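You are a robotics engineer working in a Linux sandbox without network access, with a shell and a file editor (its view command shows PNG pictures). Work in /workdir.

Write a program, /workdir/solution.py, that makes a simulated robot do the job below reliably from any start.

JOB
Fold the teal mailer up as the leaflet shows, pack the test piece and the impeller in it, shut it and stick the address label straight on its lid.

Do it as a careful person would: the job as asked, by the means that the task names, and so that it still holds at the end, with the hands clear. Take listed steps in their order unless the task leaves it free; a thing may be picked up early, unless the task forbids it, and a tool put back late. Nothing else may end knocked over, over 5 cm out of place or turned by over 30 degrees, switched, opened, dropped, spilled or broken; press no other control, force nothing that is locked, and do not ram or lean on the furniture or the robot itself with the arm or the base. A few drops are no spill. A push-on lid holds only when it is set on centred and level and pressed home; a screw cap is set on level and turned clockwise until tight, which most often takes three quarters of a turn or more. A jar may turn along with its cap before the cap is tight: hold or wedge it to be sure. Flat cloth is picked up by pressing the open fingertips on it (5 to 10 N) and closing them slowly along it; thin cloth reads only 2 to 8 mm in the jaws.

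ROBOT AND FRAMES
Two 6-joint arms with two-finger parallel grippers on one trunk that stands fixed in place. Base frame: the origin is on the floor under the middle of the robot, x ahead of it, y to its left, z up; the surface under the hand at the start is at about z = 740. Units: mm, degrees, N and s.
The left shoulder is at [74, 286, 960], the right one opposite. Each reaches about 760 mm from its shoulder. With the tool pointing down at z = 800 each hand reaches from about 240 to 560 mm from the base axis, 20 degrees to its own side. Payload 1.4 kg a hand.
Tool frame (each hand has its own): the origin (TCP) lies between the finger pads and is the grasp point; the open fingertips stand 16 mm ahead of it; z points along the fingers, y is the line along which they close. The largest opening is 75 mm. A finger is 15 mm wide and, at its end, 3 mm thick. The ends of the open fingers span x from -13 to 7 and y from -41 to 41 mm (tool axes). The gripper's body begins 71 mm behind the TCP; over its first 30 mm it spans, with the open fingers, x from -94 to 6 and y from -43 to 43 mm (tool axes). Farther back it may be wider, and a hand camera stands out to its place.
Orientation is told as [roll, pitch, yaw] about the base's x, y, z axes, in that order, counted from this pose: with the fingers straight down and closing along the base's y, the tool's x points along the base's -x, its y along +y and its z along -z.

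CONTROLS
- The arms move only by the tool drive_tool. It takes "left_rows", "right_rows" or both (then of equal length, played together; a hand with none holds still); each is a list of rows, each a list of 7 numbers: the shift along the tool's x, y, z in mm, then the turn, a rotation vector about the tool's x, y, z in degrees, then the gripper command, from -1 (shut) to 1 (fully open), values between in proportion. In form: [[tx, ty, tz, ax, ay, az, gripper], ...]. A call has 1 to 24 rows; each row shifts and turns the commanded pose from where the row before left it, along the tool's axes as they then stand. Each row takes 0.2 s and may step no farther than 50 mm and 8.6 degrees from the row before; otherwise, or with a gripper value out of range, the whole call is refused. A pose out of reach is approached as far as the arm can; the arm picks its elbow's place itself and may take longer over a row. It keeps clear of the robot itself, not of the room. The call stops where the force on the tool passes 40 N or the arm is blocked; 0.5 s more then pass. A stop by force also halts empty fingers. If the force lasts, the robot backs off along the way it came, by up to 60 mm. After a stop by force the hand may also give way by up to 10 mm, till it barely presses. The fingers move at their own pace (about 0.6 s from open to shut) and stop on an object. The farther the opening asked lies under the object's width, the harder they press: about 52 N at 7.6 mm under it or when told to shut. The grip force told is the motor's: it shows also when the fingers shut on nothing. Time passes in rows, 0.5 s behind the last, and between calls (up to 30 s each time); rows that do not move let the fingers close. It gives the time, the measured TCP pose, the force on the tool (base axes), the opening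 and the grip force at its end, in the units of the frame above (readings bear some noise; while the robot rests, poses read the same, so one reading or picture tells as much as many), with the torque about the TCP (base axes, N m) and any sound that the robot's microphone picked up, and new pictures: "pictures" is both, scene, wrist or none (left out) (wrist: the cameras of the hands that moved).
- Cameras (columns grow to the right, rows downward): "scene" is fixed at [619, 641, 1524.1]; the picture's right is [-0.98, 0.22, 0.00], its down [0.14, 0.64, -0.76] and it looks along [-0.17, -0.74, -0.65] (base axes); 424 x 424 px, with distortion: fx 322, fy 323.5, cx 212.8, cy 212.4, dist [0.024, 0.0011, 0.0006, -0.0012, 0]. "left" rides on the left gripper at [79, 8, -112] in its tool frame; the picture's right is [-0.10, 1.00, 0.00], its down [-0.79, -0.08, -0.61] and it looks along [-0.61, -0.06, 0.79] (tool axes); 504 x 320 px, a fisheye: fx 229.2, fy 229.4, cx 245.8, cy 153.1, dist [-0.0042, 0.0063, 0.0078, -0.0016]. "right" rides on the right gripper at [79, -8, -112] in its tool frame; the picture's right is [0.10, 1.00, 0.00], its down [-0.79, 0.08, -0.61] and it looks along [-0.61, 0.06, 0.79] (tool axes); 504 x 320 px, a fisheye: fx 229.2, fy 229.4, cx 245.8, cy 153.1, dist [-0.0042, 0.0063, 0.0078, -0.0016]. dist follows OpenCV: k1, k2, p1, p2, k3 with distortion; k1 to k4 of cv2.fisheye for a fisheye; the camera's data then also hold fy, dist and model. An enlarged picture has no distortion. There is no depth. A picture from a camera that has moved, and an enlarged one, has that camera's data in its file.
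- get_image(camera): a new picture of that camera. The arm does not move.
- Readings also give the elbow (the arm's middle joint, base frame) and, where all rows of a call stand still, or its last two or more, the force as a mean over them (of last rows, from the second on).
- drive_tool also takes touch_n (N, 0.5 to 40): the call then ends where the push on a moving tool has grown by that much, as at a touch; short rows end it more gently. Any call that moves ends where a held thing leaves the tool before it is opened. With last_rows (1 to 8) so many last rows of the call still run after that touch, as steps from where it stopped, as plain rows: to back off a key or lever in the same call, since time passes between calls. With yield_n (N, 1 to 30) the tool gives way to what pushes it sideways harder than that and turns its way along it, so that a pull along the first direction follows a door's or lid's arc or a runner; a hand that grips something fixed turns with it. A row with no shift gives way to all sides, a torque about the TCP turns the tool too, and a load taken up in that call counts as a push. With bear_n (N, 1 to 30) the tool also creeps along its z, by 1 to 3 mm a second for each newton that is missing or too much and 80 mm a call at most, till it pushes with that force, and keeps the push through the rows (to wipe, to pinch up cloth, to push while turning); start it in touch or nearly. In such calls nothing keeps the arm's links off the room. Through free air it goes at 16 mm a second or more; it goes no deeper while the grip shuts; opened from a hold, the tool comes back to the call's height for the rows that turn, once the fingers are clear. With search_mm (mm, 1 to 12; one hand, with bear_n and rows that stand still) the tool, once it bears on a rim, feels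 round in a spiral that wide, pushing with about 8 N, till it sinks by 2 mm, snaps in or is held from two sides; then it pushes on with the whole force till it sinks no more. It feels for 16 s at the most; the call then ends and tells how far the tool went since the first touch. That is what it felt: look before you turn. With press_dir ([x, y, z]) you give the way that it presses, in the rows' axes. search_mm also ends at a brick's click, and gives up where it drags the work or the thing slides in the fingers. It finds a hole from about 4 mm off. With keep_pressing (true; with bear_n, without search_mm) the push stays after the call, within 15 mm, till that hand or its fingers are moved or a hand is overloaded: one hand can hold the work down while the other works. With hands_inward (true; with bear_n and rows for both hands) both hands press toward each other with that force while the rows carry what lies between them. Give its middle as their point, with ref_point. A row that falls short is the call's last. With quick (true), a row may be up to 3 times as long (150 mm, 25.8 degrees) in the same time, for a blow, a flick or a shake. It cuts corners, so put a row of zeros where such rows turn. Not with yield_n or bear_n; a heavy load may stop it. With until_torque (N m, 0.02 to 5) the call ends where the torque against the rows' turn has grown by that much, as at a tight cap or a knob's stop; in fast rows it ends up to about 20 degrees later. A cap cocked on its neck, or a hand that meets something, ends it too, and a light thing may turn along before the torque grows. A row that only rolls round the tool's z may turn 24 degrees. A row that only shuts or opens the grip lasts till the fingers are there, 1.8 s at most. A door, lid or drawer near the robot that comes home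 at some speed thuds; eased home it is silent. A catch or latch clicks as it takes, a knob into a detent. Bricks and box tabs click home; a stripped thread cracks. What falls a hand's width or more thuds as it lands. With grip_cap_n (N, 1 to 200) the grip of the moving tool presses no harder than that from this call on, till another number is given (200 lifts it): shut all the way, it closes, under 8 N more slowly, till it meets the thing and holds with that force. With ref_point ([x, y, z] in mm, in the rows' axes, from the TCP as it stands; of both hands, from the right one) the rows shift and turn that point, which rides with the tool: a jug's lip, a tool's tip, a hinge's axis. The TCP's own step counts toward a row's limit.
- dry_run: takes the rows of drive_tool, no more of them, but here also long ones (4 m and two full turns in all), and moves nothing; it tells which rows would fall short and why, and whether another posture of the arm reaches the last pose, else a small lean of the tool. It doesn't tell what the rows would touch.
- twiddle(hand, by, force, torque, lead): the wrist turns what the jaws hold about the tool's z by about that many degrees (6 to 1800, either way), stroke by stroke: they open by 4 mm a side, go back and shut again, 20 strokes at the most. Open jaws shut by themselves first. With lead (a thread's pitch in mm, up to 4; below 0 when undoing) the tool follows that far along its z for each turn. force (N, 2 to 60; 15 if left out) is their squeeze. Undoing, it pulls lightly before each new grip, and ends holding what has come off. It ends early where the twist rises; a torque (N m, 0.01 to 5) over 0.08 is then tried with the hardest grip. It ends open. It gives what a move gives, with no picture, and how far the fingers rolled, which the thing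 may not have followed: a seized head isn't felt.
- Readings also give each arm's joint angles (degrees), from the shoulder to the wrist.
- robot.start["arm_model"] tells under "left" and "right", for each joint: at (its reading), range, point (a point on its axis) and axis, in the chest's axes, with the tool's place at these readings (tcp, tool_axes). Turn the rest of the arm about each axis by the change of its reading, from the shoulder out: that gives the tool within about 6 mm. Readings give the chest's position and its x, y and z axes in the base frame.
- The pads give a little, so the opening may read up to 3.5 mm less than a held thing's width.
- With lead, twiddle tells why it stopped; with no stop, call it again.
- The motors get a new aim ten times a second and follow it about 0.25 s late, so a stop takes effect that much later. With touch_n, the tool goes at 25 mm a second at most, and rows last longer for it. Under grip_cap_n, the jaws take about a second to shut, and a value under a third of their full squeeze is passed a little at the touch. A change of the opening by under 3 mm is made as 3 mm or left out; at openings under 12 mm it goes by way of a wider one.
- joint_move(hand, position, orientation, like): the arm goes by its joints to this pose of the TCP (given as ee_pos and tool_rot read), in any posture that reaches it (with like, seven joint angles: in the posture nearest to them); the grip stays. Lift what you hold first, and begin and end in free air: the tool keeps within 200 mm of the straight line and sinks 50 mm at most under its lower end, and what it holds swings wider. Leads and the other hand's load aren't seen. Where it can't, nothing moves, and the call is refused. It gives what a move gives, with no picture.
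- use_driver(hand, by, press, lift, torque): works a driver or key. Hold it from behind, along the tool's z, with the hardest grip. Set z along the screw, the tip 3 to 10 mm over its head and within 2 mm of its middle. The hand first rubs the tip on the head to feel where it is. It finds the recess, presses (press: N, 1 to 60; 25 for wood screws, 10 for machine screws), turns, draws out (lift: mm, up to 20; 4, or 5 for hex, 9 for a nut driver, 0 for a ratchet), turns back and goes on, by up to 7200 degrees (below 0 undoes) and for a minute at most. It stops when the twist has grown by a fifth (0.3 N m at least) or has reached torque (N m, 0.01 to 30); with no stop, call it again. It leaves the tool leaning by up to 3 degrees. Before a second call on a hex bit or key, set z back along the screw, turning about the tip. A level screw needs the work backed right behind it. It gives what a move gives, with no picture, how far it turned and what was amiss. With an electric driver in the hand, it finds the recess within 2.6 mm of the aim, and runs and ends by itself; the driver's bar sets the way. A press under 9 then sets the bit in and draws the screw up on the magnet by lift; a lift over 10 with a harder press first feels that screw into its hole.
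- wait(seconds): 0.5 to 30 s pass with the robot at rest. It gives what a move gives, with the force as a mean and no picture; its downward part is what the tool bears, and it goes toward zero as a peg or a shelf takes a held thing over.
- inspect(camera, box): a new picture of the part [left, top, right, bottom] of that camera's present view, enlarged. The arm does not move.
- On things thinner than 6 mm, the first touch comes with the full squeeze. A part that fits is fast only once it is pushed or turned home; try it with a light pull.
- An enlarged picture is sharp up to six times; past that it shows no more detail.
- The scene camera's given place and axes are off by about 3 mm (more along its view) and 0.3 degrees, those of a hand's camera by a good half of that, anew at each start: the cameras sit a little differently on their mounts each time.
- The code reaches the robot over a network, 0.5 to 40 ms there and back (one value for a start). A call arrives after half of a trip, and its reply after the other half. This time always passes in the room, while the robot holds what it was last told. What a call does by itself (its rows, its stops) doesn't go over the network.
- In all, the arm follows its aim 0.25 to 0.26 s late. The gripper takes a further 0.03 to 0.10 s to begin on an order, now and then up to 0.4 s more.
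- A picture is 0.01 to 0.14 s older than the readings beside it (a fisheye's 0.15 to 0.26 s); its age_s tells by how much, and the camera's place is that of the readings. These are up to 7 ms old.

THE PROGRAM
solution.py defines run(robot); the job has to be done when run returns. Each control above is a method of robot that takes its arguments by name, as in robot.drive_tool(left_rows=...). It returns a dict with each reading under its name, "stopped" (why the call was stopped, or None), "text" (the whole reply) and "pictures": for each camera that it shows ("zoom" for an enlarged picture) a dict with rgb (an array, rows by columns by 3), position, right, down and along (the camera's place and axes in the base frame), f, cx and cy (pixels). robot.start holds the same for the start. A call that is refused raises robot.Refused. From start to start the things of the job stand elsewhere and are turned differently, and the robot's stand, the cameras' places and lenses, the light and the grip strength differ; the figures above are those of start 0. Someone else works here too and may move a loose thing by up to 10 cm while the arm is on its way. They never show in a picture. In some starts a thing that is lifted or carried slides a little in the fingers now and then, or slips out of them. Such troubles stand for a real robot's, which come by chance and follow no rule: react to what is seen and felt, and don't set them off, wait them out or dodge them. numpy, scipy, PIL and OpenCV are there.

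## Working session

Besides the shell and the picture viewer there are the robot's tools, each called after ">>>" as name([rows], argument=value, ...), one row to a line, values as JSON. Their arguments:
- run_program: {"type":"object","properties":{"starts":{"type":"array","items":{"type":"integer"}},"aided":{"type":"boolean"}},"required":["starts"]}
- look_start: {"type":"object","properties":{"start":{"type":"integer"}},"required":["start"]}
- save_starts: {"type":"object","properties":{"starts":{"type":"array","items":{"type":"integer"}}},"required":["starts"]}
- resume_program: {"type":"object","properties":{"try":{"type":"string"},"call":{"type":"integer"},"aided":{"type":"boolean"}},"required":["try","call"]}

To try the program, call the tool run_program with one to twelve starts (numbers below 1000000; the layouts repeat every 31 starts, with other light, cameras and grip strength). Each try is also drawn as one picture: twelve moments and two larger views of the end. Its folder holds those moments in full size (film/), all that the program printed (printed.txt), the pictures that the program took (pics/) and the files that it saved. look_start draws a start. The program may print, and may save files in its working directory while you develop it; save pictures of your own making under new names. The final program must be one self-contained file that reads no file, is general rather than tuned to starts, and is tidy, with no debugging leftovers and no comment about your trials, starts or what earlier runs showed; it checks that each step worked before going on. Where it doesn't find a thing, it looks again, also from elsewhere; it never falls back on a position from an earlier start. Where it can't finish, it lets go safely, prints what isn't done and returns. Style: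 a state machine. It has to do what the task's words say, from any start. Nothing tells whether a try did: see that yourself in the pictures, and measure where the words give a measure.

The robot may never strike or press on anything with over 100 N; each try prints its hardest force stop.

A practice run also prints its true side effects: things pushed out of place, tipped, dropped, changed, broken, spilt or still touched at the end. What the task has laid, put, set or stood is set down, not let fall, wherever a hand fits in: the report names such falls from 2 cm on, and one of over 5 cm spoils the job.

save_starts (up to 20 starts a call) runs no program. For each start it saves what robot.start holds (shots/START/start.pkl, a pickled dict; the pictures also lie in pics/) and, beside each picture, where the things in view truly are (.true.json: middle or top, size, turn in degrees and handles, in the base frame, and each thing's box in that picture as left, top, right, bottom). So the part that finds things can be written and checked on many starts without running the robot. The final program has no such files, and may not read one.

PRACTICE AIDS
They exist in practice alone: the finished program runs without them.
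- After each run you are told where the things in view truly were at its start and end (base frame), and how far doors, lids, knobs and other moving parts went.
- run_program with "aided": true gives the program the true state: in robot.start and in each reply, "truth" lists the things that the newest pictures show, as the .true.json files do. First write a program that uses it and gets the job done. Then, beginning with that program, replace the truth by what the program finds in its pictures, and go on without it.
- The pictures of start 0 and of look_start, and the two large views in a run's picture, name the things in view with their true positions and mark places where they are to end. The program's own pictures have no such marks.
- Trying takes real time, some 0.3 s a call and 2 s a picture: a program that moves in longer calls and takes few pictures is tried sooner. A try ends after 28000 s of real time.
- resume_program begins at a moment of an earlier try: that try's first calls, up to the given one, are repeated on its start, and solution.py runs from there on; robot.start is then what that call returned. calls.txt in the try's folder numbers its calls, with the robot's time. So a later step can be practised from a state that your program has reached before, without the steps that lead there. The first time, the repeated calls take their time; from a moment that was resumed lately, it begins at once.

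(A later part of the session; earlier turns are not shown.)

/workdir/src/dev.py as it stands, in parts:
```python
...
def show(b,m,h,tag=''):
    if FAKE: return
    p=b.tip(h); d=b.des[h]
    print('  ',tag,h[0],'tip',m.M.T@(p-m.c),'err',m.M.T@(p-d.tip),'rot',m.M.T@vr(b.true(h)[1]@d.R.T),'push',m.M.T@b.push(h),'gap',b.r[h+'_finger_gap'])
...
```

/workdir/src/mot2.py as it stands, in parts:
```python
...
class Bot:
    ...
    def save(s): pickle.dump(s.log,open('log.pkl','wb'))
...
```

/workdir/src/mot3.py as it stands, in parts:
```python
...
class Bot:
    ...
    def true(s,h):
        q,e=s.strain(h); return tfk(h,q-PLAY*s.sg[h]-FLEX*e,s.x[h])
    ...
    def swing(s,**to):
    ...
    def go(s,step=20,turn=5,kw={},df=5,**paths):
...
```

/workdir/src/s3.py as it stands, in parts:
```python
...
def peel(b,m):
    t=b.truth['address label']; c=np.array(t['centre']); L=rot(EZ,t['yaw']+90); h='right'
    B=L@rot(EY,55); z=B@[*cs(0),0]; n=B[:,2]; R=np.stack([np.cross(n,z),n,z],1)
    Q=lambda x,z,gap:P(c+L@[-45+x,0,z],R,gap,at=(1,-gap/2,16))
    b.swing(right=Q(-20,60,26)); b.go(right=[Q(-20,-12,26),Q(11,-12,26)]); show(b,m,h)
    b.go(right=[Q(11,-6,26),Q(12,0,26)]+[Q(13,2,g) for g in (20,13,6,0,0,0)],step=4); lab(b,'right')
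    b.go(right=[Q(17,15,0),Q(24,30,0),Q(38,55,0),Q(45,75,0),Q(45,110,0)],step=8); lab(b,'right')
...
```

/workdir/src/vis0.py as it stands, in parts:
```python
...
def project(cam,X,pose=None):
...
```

>>> resume_program(try="runs/055_start22", call=231, aided=true)

```text
start 22: the program ran to its end; ended at 393 s after 7 calls; force stops 1, the hardest at 40 N; side effects: sp label is still touched; picture: runs/058_start22/film.png
truly, at the start (base frame, mm): teal mailer middle [433.0, -12.0, 741.0], turned -180.0 degrees; test piece middle [264.0, 212.0, 749.0], turned 80.0 degrees; teal mailer inside top [433.0, -16.0, 743.0], turned -180.0 degrees; impeller middle [492.0, 318.0, 749.0], turned -51.0 degrees; address label middle [363.0, -390.0, 815.0], turned -90.0 degrees; teal mailer right lid wing middle [328.0, -187.0, 741.0], turned to 0.0 degrees (shut 90.0, open 0.0); teal mailer lid middle [433.0, -187.0, 741.0], turned to -0.0 degrees (shut 90.0, open 0.0); teal mailer right back ear middle [318.0, -99.0, 741.0], turned to 0.0 degrees (shut 90.0, open 0.0); teal mailer back wall middle [433.0, -100.0, 741.0], turned to -0.0 degrees (shut 90.0, open 0.0); teal mailer tuck flap middle [433.0, -269.0, 741.0], turned to -0.0 degrees (shut 90.0, open 0.0); teal mailer right outer wall middle [308.0, -12.0, 741.0], turned to -0.0 degrees (shut 90.0, open 0.0); teal mailer left lid wing middle [538.0, -187.0, 741.0], turned to 0.0 degrees (shut 90.0, open 0.0); teal mailer right front ear middle [318.0, 74.0, 741.0], turned to -0.0 degrees (shut 90.0, open 0.0); label feeder middle [401.0, -390.0, 777.0], turned -90.0 degrees; teal mailer right wall top middle [273.0, -12.0, 741.0], turned to 0.0 degrees (shut 90.0, open 0.0); teal mailer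 right inner wall middle [239.0, -12.0, 741.0], turned to 0.0 degrees (shut 90.0, open 0.0)
truly, at the end (base frame, mm): teal mailer middle [466.0, -8.0, 741.0], turned -65.0 degrees; address label middle [363.0, -390.0, 815.0], turned -90.0 degrees; teal mailer left wall top middle [427.0, 74.0, 805.0], turned to 86.4 degrees (shut 90.0, open 0.0); label feeder middle [401.0, -390.0, 777.0], turned -90.0 degrees; teal mailer left outer wall middle [426.0, 77.0, 773.0], turned to 89.6 degrees (shut 90.0, open 0.0); teal mailer left inner wall middle [429.0, 70.0, 774.0], turned to 92.9 degrees (shut 90.0, open 0.0); teal mailer left lid wing middle [434.0, 62.0, 780.0], turned to 102.5 degrees (shut 90.0, open 0.0); teal mailer lid middle [466.0, -8.0, 802.0], turned to 91.5 degrees (shut 90.0, open 0.0); teal mailer tuck flap middle [417.0, -31.0, 772.0], turned to 88.1 degrees (shut 90.0, open 0.0); teal mailer front wall middle [414.0, -32.0, 773.0], turned to 89.4 degrees (shut 90.0, open 0.0); teal mailer back wall middle [516.0, 16.0, 773.0], turned to 90.9 degrees (shut 90.0, open 0.0); teal mailer right wall top middle [504.0, -89.0, 805.0], turned to 88.7 degrees (shut 90.0, open 0.0); teal mailer right inner wall middle [503.0, -86.0, 774.0], turned to 90.6 degrees (shut 90.0, open 0.0); teal mailer right outer wall middle [506.0, -92.0, 773.0], turned to 89.6 degrees (shut 90.0, open 0.0); leaflet middle [819.0, -50.0, 873.0], turned -90.0 degrees
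truly, parts that move: teal mailer right lid wing turns from 90 (shut) to 0 (open) degrees: 0 at the start, 0 to 103.2 on the way, 103.2 at the end; teal mailer lid turns from 90 (shut) to 0 (open) degrees: -0 at the start, -0 to 91.5 on the way, 91.5 at the end; teal mailer right back ear turns from 90 (shut) to 0 (open) degrees: 0 at the start, 0 to 0 on the way, 0 at the end; teal mailer back wall turns from 90 (shut) to 0 (open) degrees: -0 at the start, -0 to 90.9 on the way, 90.9 at the end; teal mailer tuck flap turns from 90 (shut) to 0 (open) degrees: -0 at the start, -0 to 88.1 on the way, 88.1 at the end; teal mailer right outer wall turns from 90 (shut) to 0 (open) degrees: -0 at the start, -0 to 89.6 on the way, 89.6 at the end; teal mailer left lid wing turns from 90 (shut) to 0 (open) degrees: 0 at the start, 0 to 102.5 on the way, 102.5 at the end; teal mailer right front ear turns from 90 (shut) to 0 (open) degrees: -0 at the start, -0 to 89.7 on the way, 89.7 at the end
  t=386 box [466.0, -8.0, 741.0] -65.0 tilt 0 front=89 back=91 lid=92 flap=88 outer+=90 top+=89 inner+=91 outer-=90 top-=86 inner-=93 wing-=102
== mark turn call 236
  ODD {'stops so far': '1, the hardest at 40 N'}
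Traceback (most recent call last):
  File "solution.py", line 279, in run
    for f in todo: f(b,m); mark(b,m,f.__name__)
                   ~^^^^^
  File "solution.py", line 540, in peel
    b.swing(right=Q(-20,60,26)); b.go(right=[Q(-20,-12,26),Q(11,-12,26)]); show(b,m,h)
                                 ~~~~^^^^^^^^^^^^^^^^^^^^^^^^^^^^^^^^^^^^
  File "solution.py", line 156, in go
    return s.play(seq,kw)
           ~~~~~~^^^^^^^^
  File "solution.py", line 179, in play
    raise RuntimeError(str(bad))
RuntimeError: ['stopped in row 6 (right hand): the force on the tool passed its limit at 40 N (the readings are from after the stop); the commanded pose is now the measured one']
```

```bash
cd /workdir && python3 - <<'EOF'
s=open('src/s3.py').read()
s=s.replace("b.swing(right=Q(-20,60,26)); b.go(right=[Q(-20,-12,26),Q(11,-12,26)]); show(b,m,h)","b.swing(right=Q(-20,60,50)); b.go(right=[Q(-12,0,50),Q(5,-13,50)],step=12); show(b,m,h)")
s=s.replace("[Q(11,-6,26),Q(12,0,26)]+[Q(13,2,g) for g in (20,13,6,0,0,0)]","[Q(10,-11,50),Q(12,-5,50),Q(13,0,50)]+[Q(13,2,g) for g in (42,34,26,19,12,6,0,0,0)]")
open('src/s3.py','w').write(s)
EOF
./dv s1,s2,s3 058:turn
```

```text
resume runs/058_start22 call 236
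== mark peel call 240
[ 90.1   0.  -63.1]
  ~ left lid:fing-4 | stick b.go(left=[Q(X,28,25),Q(X,28,0),Q(X,28,-2,8)],step=15); show
== mark stick call 249
robot time 29
```

>>> resume_program(try="runs/058_start22", call=236, aided=true)

```text
start 22: the program ran to its end; ended at 418 s after 24 calls; force stops 0; side effects: none; picture: runs/059_start22/film.png
truly, at the start (base frame, mm): teal mailer middle [433.0, -12.0, 741.0], turned -180.0 degrees; test piece middle [264.0, 212.0, 749.0], turned 80.0 degrees; teal mailer inside top [433.0, -16.0, 743.0], turned -180.0 degrees; impeller middle [492.0, 318.0, 749.0], turned -51.0 degrees; address label middle [363.0, -390.0, 815.0], turned -90.0 degrees; teal mailer right lid wing middle [328.0, -187.0, 741.0], turned to 0.0 degrees (shut 90.0, open 0.0); teal mailer lid middle [433.0, -187.0, 741.0], turned to -0.0 degrees (shut 90.0, open 0.0); teal mailer right back ear middle [318.0, -99.0, 741.0], turned to 0.0 degrees (shut 90.0, open 0.0); teal mailer back wall middle [433.0, -100.0, 741.0], turned to -0.0 degrees (shut 90.0, open 0.0); teal mailer tuck flap middle [433.0, -269.0, 741.0], turned to -0.0 degrees (shut 90.0, open 0.0); teal mailer right outer wall middle [308.0, -12.0, 741.0], turned to -0.0 degrees (shut 90.0, open 0.0); teal mailer left lid wing middle [538.0, -187.0, 741.0], turned to 0.0 degrees (shut 90.0, open 0.0); teal mailer right front ear middle [318.0, 74.0, 741.0], turned to -0.0 degrees (shut 90.0, open 0.0); label feeder middle [401.0, -390.0, 777.0], turned -90.0 degrees; teal mailer right wall top middle [273.0, -12.0, 741.0], turned to 0.0 degrees (shut 90.0, open 0.0); teal mailer right inner wall middle [239.0, -12.0, 741.0], turned to 0.0 degrees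 (shut 90.0, open 0.0)
truly, at the end (base frame, mm): teal mailer middle [466.0, -10.0, 741.0], turned -65.0 degrees; address label middle [474.0, -42.0, 804.0], turned -65.0 degrees; teal mailer lid middle [466.0, -10.0, 802.0], turned to 91.2 degrees (shut 90.0, open 0.0); teal mailer back wall middle [516.0, 13.0, 773.0], turned to 91.2 degrees (shut 90.0, open 0.0); teal mailer front wall middle [414.0, -34.0, 773.0], turned to 89.2 degrees (shut 90.0, open 0.0); teal mailer right wall top middle [504.0, -92.0, 805.0], turned to 88.7 degrees (shut 90.0, open 0.0); teal mailer tuck flap middle [417.0, -33.0, 772.0], turned to 88.4 degrees (shut 90.0, open 0.0); teal mailer right inner wall middle [502.0, -89.0, 774.0], turned to 90.6 degrees (shut 90.0, open 0.0); teal mailer left wall top middle [428.0, 72.0, 805.0], turned to 86.3 degrees (shut 90.0, open 0.0); teal mailer right outer wall middle [505.0, -95.0, 773.0], turned to 89.6 degrees (shut 90.0, open 0.0); teal mailer left lid wing middle [434.0, 60.0, 780.0], turned to 102.5 degrees (shut 90.0, open 0.0); teal mailer right front ear middle [475.0, -105.0, 772.0], turned to 89.6 degrees (shut 90.0, open 0.0); teal mailer left inner wall middle [429.0, 68.0, 774.0], turned to 93.0 degrees (shut 90.0, open 0.0); teal mailer left back ear middle [456.0, 84.0, 771.0], turned to 90.0 degrees (shut 90.0, open 0.0); teal mailer left outer wall middle [426.0, 75.0, 773.0], turned to 89.6 degrees (shut 90.0, open 0.0); leaflet middle [819.0, -50.0, 873.0], turned -90.0 degrees
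truly, parts that move: teal mailer right lid wing turns from 90 (shut) to 0 (open) degrees: 0 at the start, 0 to 103.2 on the way, 103.2 at the end; teal mailer lid turns from 90 (shut) to 0 (open) degrees: -0 at the start, -0 to 91.5 on the way, 91.2 at the end; teal mailer right back ear turns from 90 (shut) to 0 (open) degrees: 0 at the start, 0 to 0 on the way, 0 at the end; teal mailer back wall turns from 90 (shut) to 0 (open) degrees: -0 at the start, -0 to 91.2 on the way, 91.2 at the end; teal mailer tuck flap turns from 90 (shut) to 0 (open) degrees: -0 at the start, -0 to 88.4 on the way, 88.4 at the end; teal mailer right outer wall turns from 90 (shut) to 0 (open) degrees: -0 at the start, -0 to 89.6 on the way, 89.6 at the end; teal mailer left lid wing turns from 90 (shut) to 0 (open) degrees: 0 at the start, 0 to 102.5 on the way, 102.5 at the end; teal mailer right front ear turns from 90 (shut) to 0 (open) degrees: -0 at the start, -0 to 89.7 on the way, 89.6 at the end
    r tip [ 285.1 -289.5   60.7] err [-0.7  1.5 -1.3] rot [-0.2  0.  -0.2] push [-1.4 -4.8  6.6] gap 50.4
   label [ 304.4 -251.2   88. ] -25.0 0 [815.0, 841.0] box [466.0, -8.0, 741.0] -65.0 gap 0.2
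   label [ 309.6 -244.8  160. ] -26.0 60 [861.0, 939.0] box [466.0, -8.0, 741.0] -65.0 gap 0.4
== mark peel call 242
[27.5 -2.9 -4.6]
    r tip [ 26.3 -20.4 120.3] err [ 1.3 -1.4 -0.7] rot [-0.3 -0.1 -0.4] push [-0.4  1.  -0.3] gap 0.4
   label [ 32.7  -0.9 105. ] 0.0 38 [817.0, 872.0] box [466.0, -8.0, 741.0] -65.0 gap 0.4
    r tip [ 25.6 -19.1 105.8] err [ 0.6 -0.1 -2.2] rot [-0.5 -0.2 -0.4] push [ 0.5 -3.1  1.9] gap 0.4
   label [32.6  1.3 92. ] 0.0 36 [805.0, 858.0] box [466.0, -8.0, 741.0] -65.0 gap 0.4
    r tip [ 26.1 -29.3  70.5] err [ 1.1  0.7 -1.5] rot [-0.2 -0.3 -0.6] push [ 0.3 -2.7  1.5] gap 0.4
   label [31.4 -3.6 74. ] 0.0 0 [805.0, 823.0] box [466.0, -8.0, 741.0] -65.0 gap 0.4
    l tip [31.1 27.5 69.6] err [ 6.1 -0.5  5.6] rot [ 0.9 -1.6 -0.1] push [ 3.3 -0.7 -4.8] gap 0.0
   label [33.7 -3.6 73. ] 0.0 2 [804.0, 822.0] box [466.0, -8.0, 741.0] -65.0 gap 0.4
   label [33.7 -5.8 71. ] -1.0 0 [804.0, 819.0] box [466.0, -8.0, 741.0] -65.0 gap 12.4
    r tip [ 26.8 -55.1  77.4] err [ 1.8 -0.1 -2.6] rot [-0.5 -0.5 -0.7] push [ 0.2 -2.7  1.7] gap 12.4
   label [34.2 -7.1 64. ] -1.0 0 [802.0, 806.0] box [466.0, -8.0, 741.0] -65.0 gap 12.4
   label [32.4 -6.3 64. ] -1.0 0 [802.0, 806.0] box [466.0, -10.0, 741.0] -65.0 gap 12.4
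   label [32.4 -6.3 64. ] 0.0 2 [802.0, 806.0] box [466.0, -10.0, 741.0] -65.0 gap 12.4
  ODD {'3.54 times; it has an f, cx and cy of its own': ''}
  t=418 box [466.0, -10.0, 741.0] -65.0 tilt 0 front=89 back=91 lid=91 flap=88 fear+=90 outer+=90 top+=89 inner+=91 bear-=90 outer-=90 top-=86 inner-=93 wing-=102
== mark stick call 260
```

```bash
cd /workdir && python3 - <<'EOF'
import glob
from PIL import Image
fs=sorted(glob.glob('runs/059_start22/pics/*.png'))[-10:]; print([f[-13:] for f in fs])
ims=[Image.open(f).convert('RGB').crop((120,0,380,200)).resize((330,255),Image.LANCZOS) for f in fs[:-1] if 'left' in f]+[Image.open(fs[-1]).resize((255,255))]
M=Image.new('RGB',(330*3,255*3))
for i,im in enumerate(ims[-9:]): M.paste(im,(330*(i%3),255*(i//3)))
M.save('pics/m.png')
EOF
```

```text
['298_right.png', '/301_left.png', '/303_left.png', '/305_left.png', '/307_left.png', '/309_left.png', '/312_left.png', '314_right.png', '/316_left.png', '/317_zoom.png']
```

View /workdir/pics/m.png

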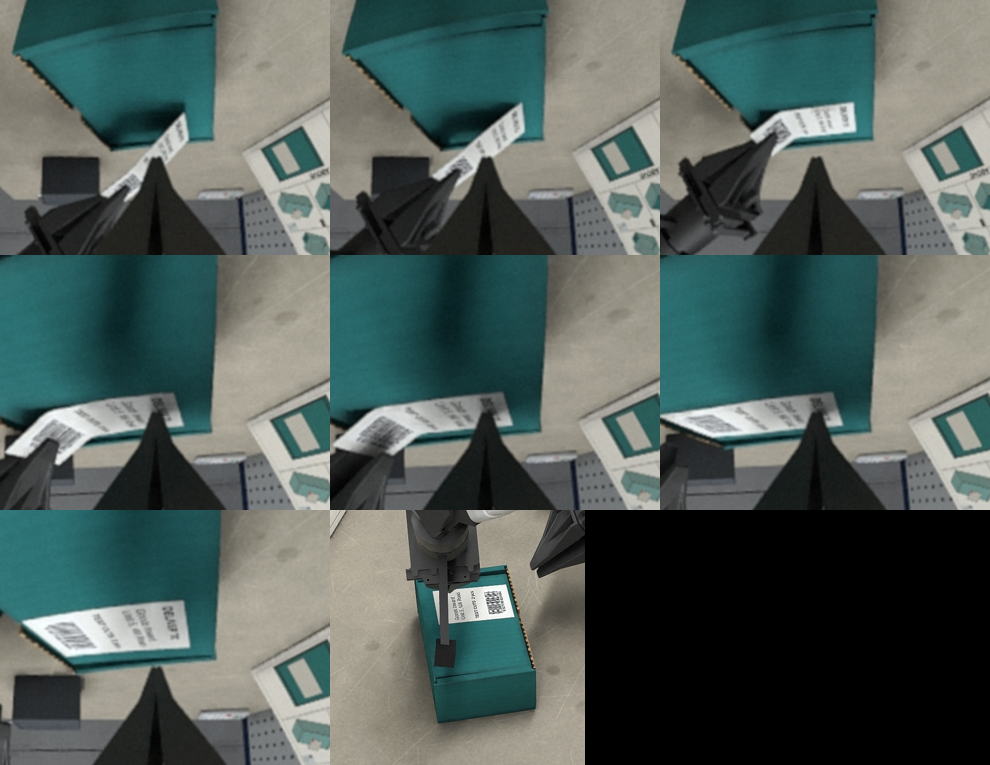

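```bash
cd /workdir && cat src/e3.py cal3.py | cut -c1-240; cat src/cache.py | cut -c1-900
```

```text
def run(robot):
    b=Bot(robot); c,M=b.box(); b.strict=False
    rng=np.random.default_rng(1); out=[]
    park={h:P([300,520*SIDE[h],1000],rot(EZ,30*SIDE[h])@DOWN) for h in SIDE}
    for h in SIDE: b.jm(h,park[h])
    mid=c+M@[0,70,0]
    out.append(('scene',b.zoom(mid,95)))
    for h in SIDE:
        n=0
        while n<24:
            R=pointing(-SIDE[h]*rng.uniform(-20,110),rng.uniform(35,100),rng.uniform(-180,180))
            p=mid+[rng.uniform(-120,60),rng.uniform(-100,100),rng.uniform(60,150)]
            w=P(p,R); q=ik(h,w.p,R)
            if margin(q)<10 or q[2]<25 or q[2]>135: continue
            look=R@[-.4,0,.9]
            if look[2]>-.55: continue
            w0=P(p+rng.uniform(-15,15,3)+[0,0,15],rv(rng.uniform(-4,4,3))@R)
            if margin(ik(h,w0.p,w0.R))<3: continue
            try: b.jm(h,w0)
            except robot.Refused as e: continue
            r=b.go(**{h:[w]}); q0=ik(h,w0.p,w0.R)
            r2=robot.wait(seconds=.5); b.note(r2)
            pic=robot.get_image(camera=h)['pictures'][h]
            out.append((h,pic,b.meas(h),q-q0,q)); n+=1
        b.jm(h,P(b.meas(h)[0]+[0,0,80],b.meas(h)[1])) if margin(ik(h,P(b.meas(h)[0]+[0,0,80],b.meas(h)[1]).p,b.meas(h)[1]))>0 else 0
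        b.jm(h,park[h])
    pickle.dump((out,b.truth),open('cal.pkl','wb'))
exec(open('src/kin.py').read())
import pickle
from scipy.optimize import least_squares
np.set_printoptions(precision=2,suppress=True,linewidth=220)
res=pickle.load(open('cal1.pkl','rb'))
SIG=np.array([.5,.7,.7,3,2,2, 15,5,5,.6,1,.4, 1.5,1.5,2,.15,.15,.15]); PLAY=np.array([.15,.05,0,.03,.05,.03])
def model(h,q,x):
    p,R=fk(h,q+x[:6]); b=np.array([60,300*SIDE[h],900.]); Rb=rv(x[9:12]); p=Rb@(p-b)+b+x[6:9]; R=Rb@R
    return p+R@x[12:15],R@rv(x[15:18])
C={}
for (s,h),D in res.items():
    D=[d for d in D if d[4]>80 and d[5]<.2]
    def f(v):
        r=[]
        for d in D:
            p,R=model(h,d[0]-PLAY*np.sign(d[3]),v); r+=[*(p-d[1]),*(vr(R@d[2].T)*4)]
        return np.r_[r,v/SIG*.6]
    v=least_squares(f,np.zeros(18),max_nfev=15).x; r=f(v)[:-18].reshape(-1,6)
    print(s,h[0],np.sqrt((r[:,:3]**2).sum(1).mean()).round(2),v); C.setdefault(s,{})[h]=v.round(3).tolist()
open('src/cache.py','w').write('CAL=%r\n'%C)
CAL={22: {'left': [0.146, 0.862, 0.333, 2.082, 1.001, 3.277, 10.915, 2.359, -0.788, 0.654, -1.188, -0.091, 0.11, 1.392, 0.108, -0.182, -0.081, -0.029], 'right': [-0.136, 0.613, -0.1, 6.079, -1.61, -0.52, 23.439, -3.179, -5.722, -0.661, -0.752, -0.088, -0.613, -0.807, -4.054, -0.122, -0.208, 0.003]}, 25: {'left': [0.03, 0.66, -0.102, -0.146, 0.594, 2.85, -1.62, 1.716, 1.959, 0.444, -0.475, -0.019, -0.069, 0.964, -3.714, 0.201, -0.164, -0.023], 'right': [0.313, 0.413, 0.028, -2.057, 1.728, -1.97, -7.236, 2.038, 1.502, -0.218, -0.384, 0.2, -0.052, -0.468, -2.915, -0.028, -0.102, -0.007]}, 8: {'left': [-0.123, 0.598, 0.003, -1.004, -1.351, 0.875, -2.711, 3.869, 1.094, 0.518, -0.563, 0.08, 0.79, 1.93, -1.891, 0.105, -0.01, -0.02], 'right': [-0.212, 0.417, -0.355, -2.235, -0.315, -2.656, -11.816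, 3.96, 1.303, -0.632, -0.394, -0.137, 1.119, 0.936, -2.976, -0.018, -0.201, -0.022]}}
```

```bash
cd /workdir && cat > /tmp/r2.py <<'EOF'
import pickle,numpy as np,cv2,sys
exec(''.join(open(f'/workdir/src/{f}.py').read() for f in ['kin','col','mot3','box','vis0']))
out=[]
for n in eval(sys.argv[1]):
    cam=pickle.load(open(f'/workdir/shots/{n}/start.pkl','rb'))['pictures']['scene']
    xs=np.arange(900,100,-4.); ys=np.arange(640,-600,-4.); Y,X=np.meshgrid(ys,xs); uv=project(cam,np.stack([X,Y,X*0+740],-1)).astype('f4')
    im=cv2.remap(cam['rgb'],uv[...,0],uv[...,1],cv2.INTER_LINEAR); cv2.putText(im,str(n),(3,14),0,.5,(255,0,0))
    for x,y in ((600,470),(660,410)): cv2.circle(im,(int((640-y)/4),int((900-x)/4)),8,(255,0,255))
    out.append(im)
cv2.imwrite('/workdir/pics/m.png',np.vstack([np.hstack(out[i:i+4]) for i in range(0,len(out),4)])[...,::-1])
EOF
python3 /tmp/r2.py "range(0,16)"
```

```text
(no output)
```

View /workdir/pics/m.png

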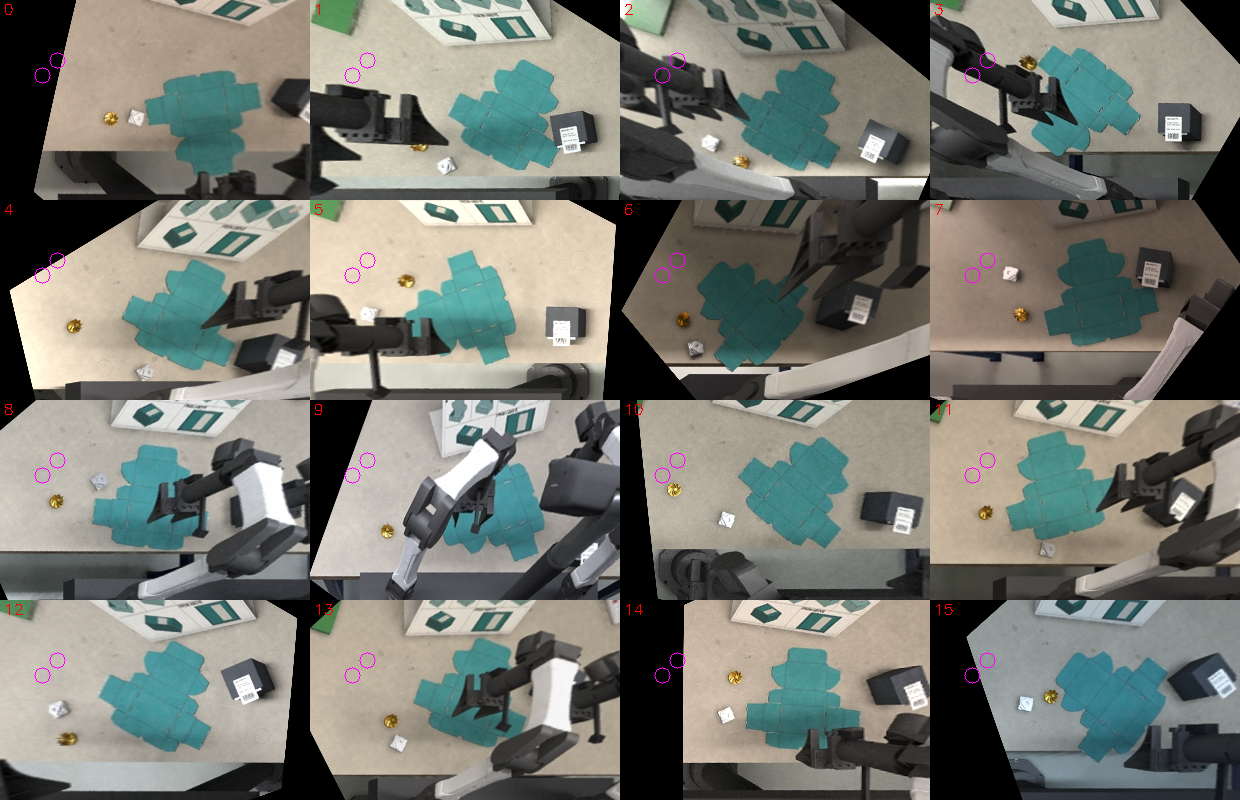

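```bash
cd /workdir && cat > /tmp/r3.py <<'EOF'
import pickle,numpy as np,cv2,sys,json,glob
out=[]
for n in range(31):
    S=pickle.load(open(f'/workdir/shots/{n}/start.pkl','rb')); im=S['pictures']['left']['rgb']
    for t in json.load(open(f'/workdir/shots/{n}/pics/000_left.true.json'))['things']:
        if t['name']=='test piece':
            a,b,c,d=t['box']
            if c-a>28 and a>20 and b>15 and len(out)<12:
                u,v=(a+c)/2,(b+d)/2; out.append(cv2.resize(cv2.getRectSubPix(im,(90,90),(u,v)),(180,180),interpolation=cv2.INTER_CUBIC)); cv2.putText(out[-1],str(n),(3,14),0,.5,(255,0,0))
while len(out)%6: out.append(out[0]*0)
top=np.vstack([np.hstack(out[i:i+6]) for i in range(0,len(out),6)])
S=pickle.load(open('/workdir/runs/046_start22/shots.pkl','rb')); print(len(S),[s['name'] for s in S])
S2=pickle.load(open('/workdir/runs/048_start22/shots.pkl','rb'))
row=np.hstack([np.pad(s['cam']['rgb'],((0,0),(0,36),(0,0))) for s in (S[-1],S2[0])])
cv2.imwrite('/workdir/pics/m.png',np.vstack([top,row])[...,::-1])
EOF
python3 /tmp/r3.py
```

```text
Traceback (most recent call last):
  File "/tmp/r3.py", line 7, in <module>
    a,b,c,d=t['box']
            ~^^^^^^^
KeyError: 'box'
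```

View /workdir/pics/m.png

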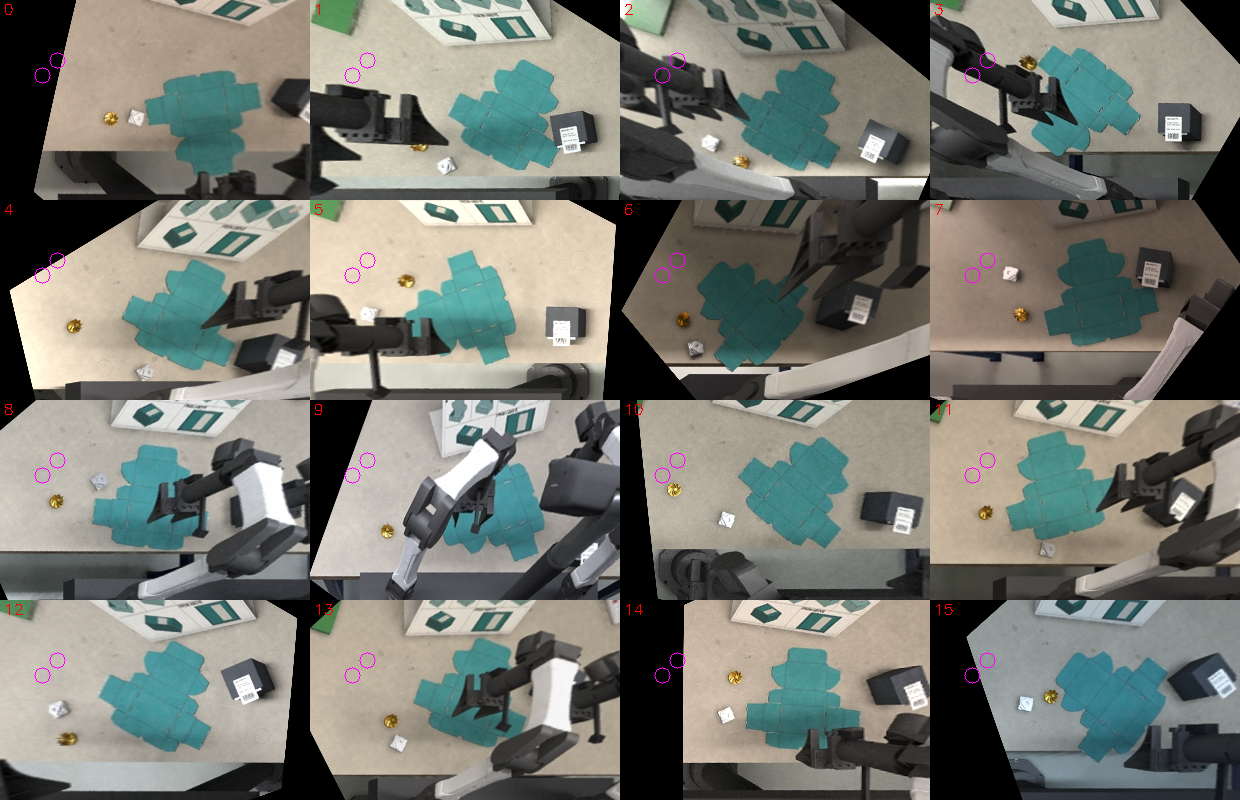

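```bash
cd /workdir && sed -i "s/if t\['name'\]=='test piece':/if t['name']=='test piece' and 'box' in t:/" /tmp/r3.py && python3 /tmp/r3.py
```

```text
7 ['right', 'right', 'right', 'left', 'right', 'right', 'right']
```

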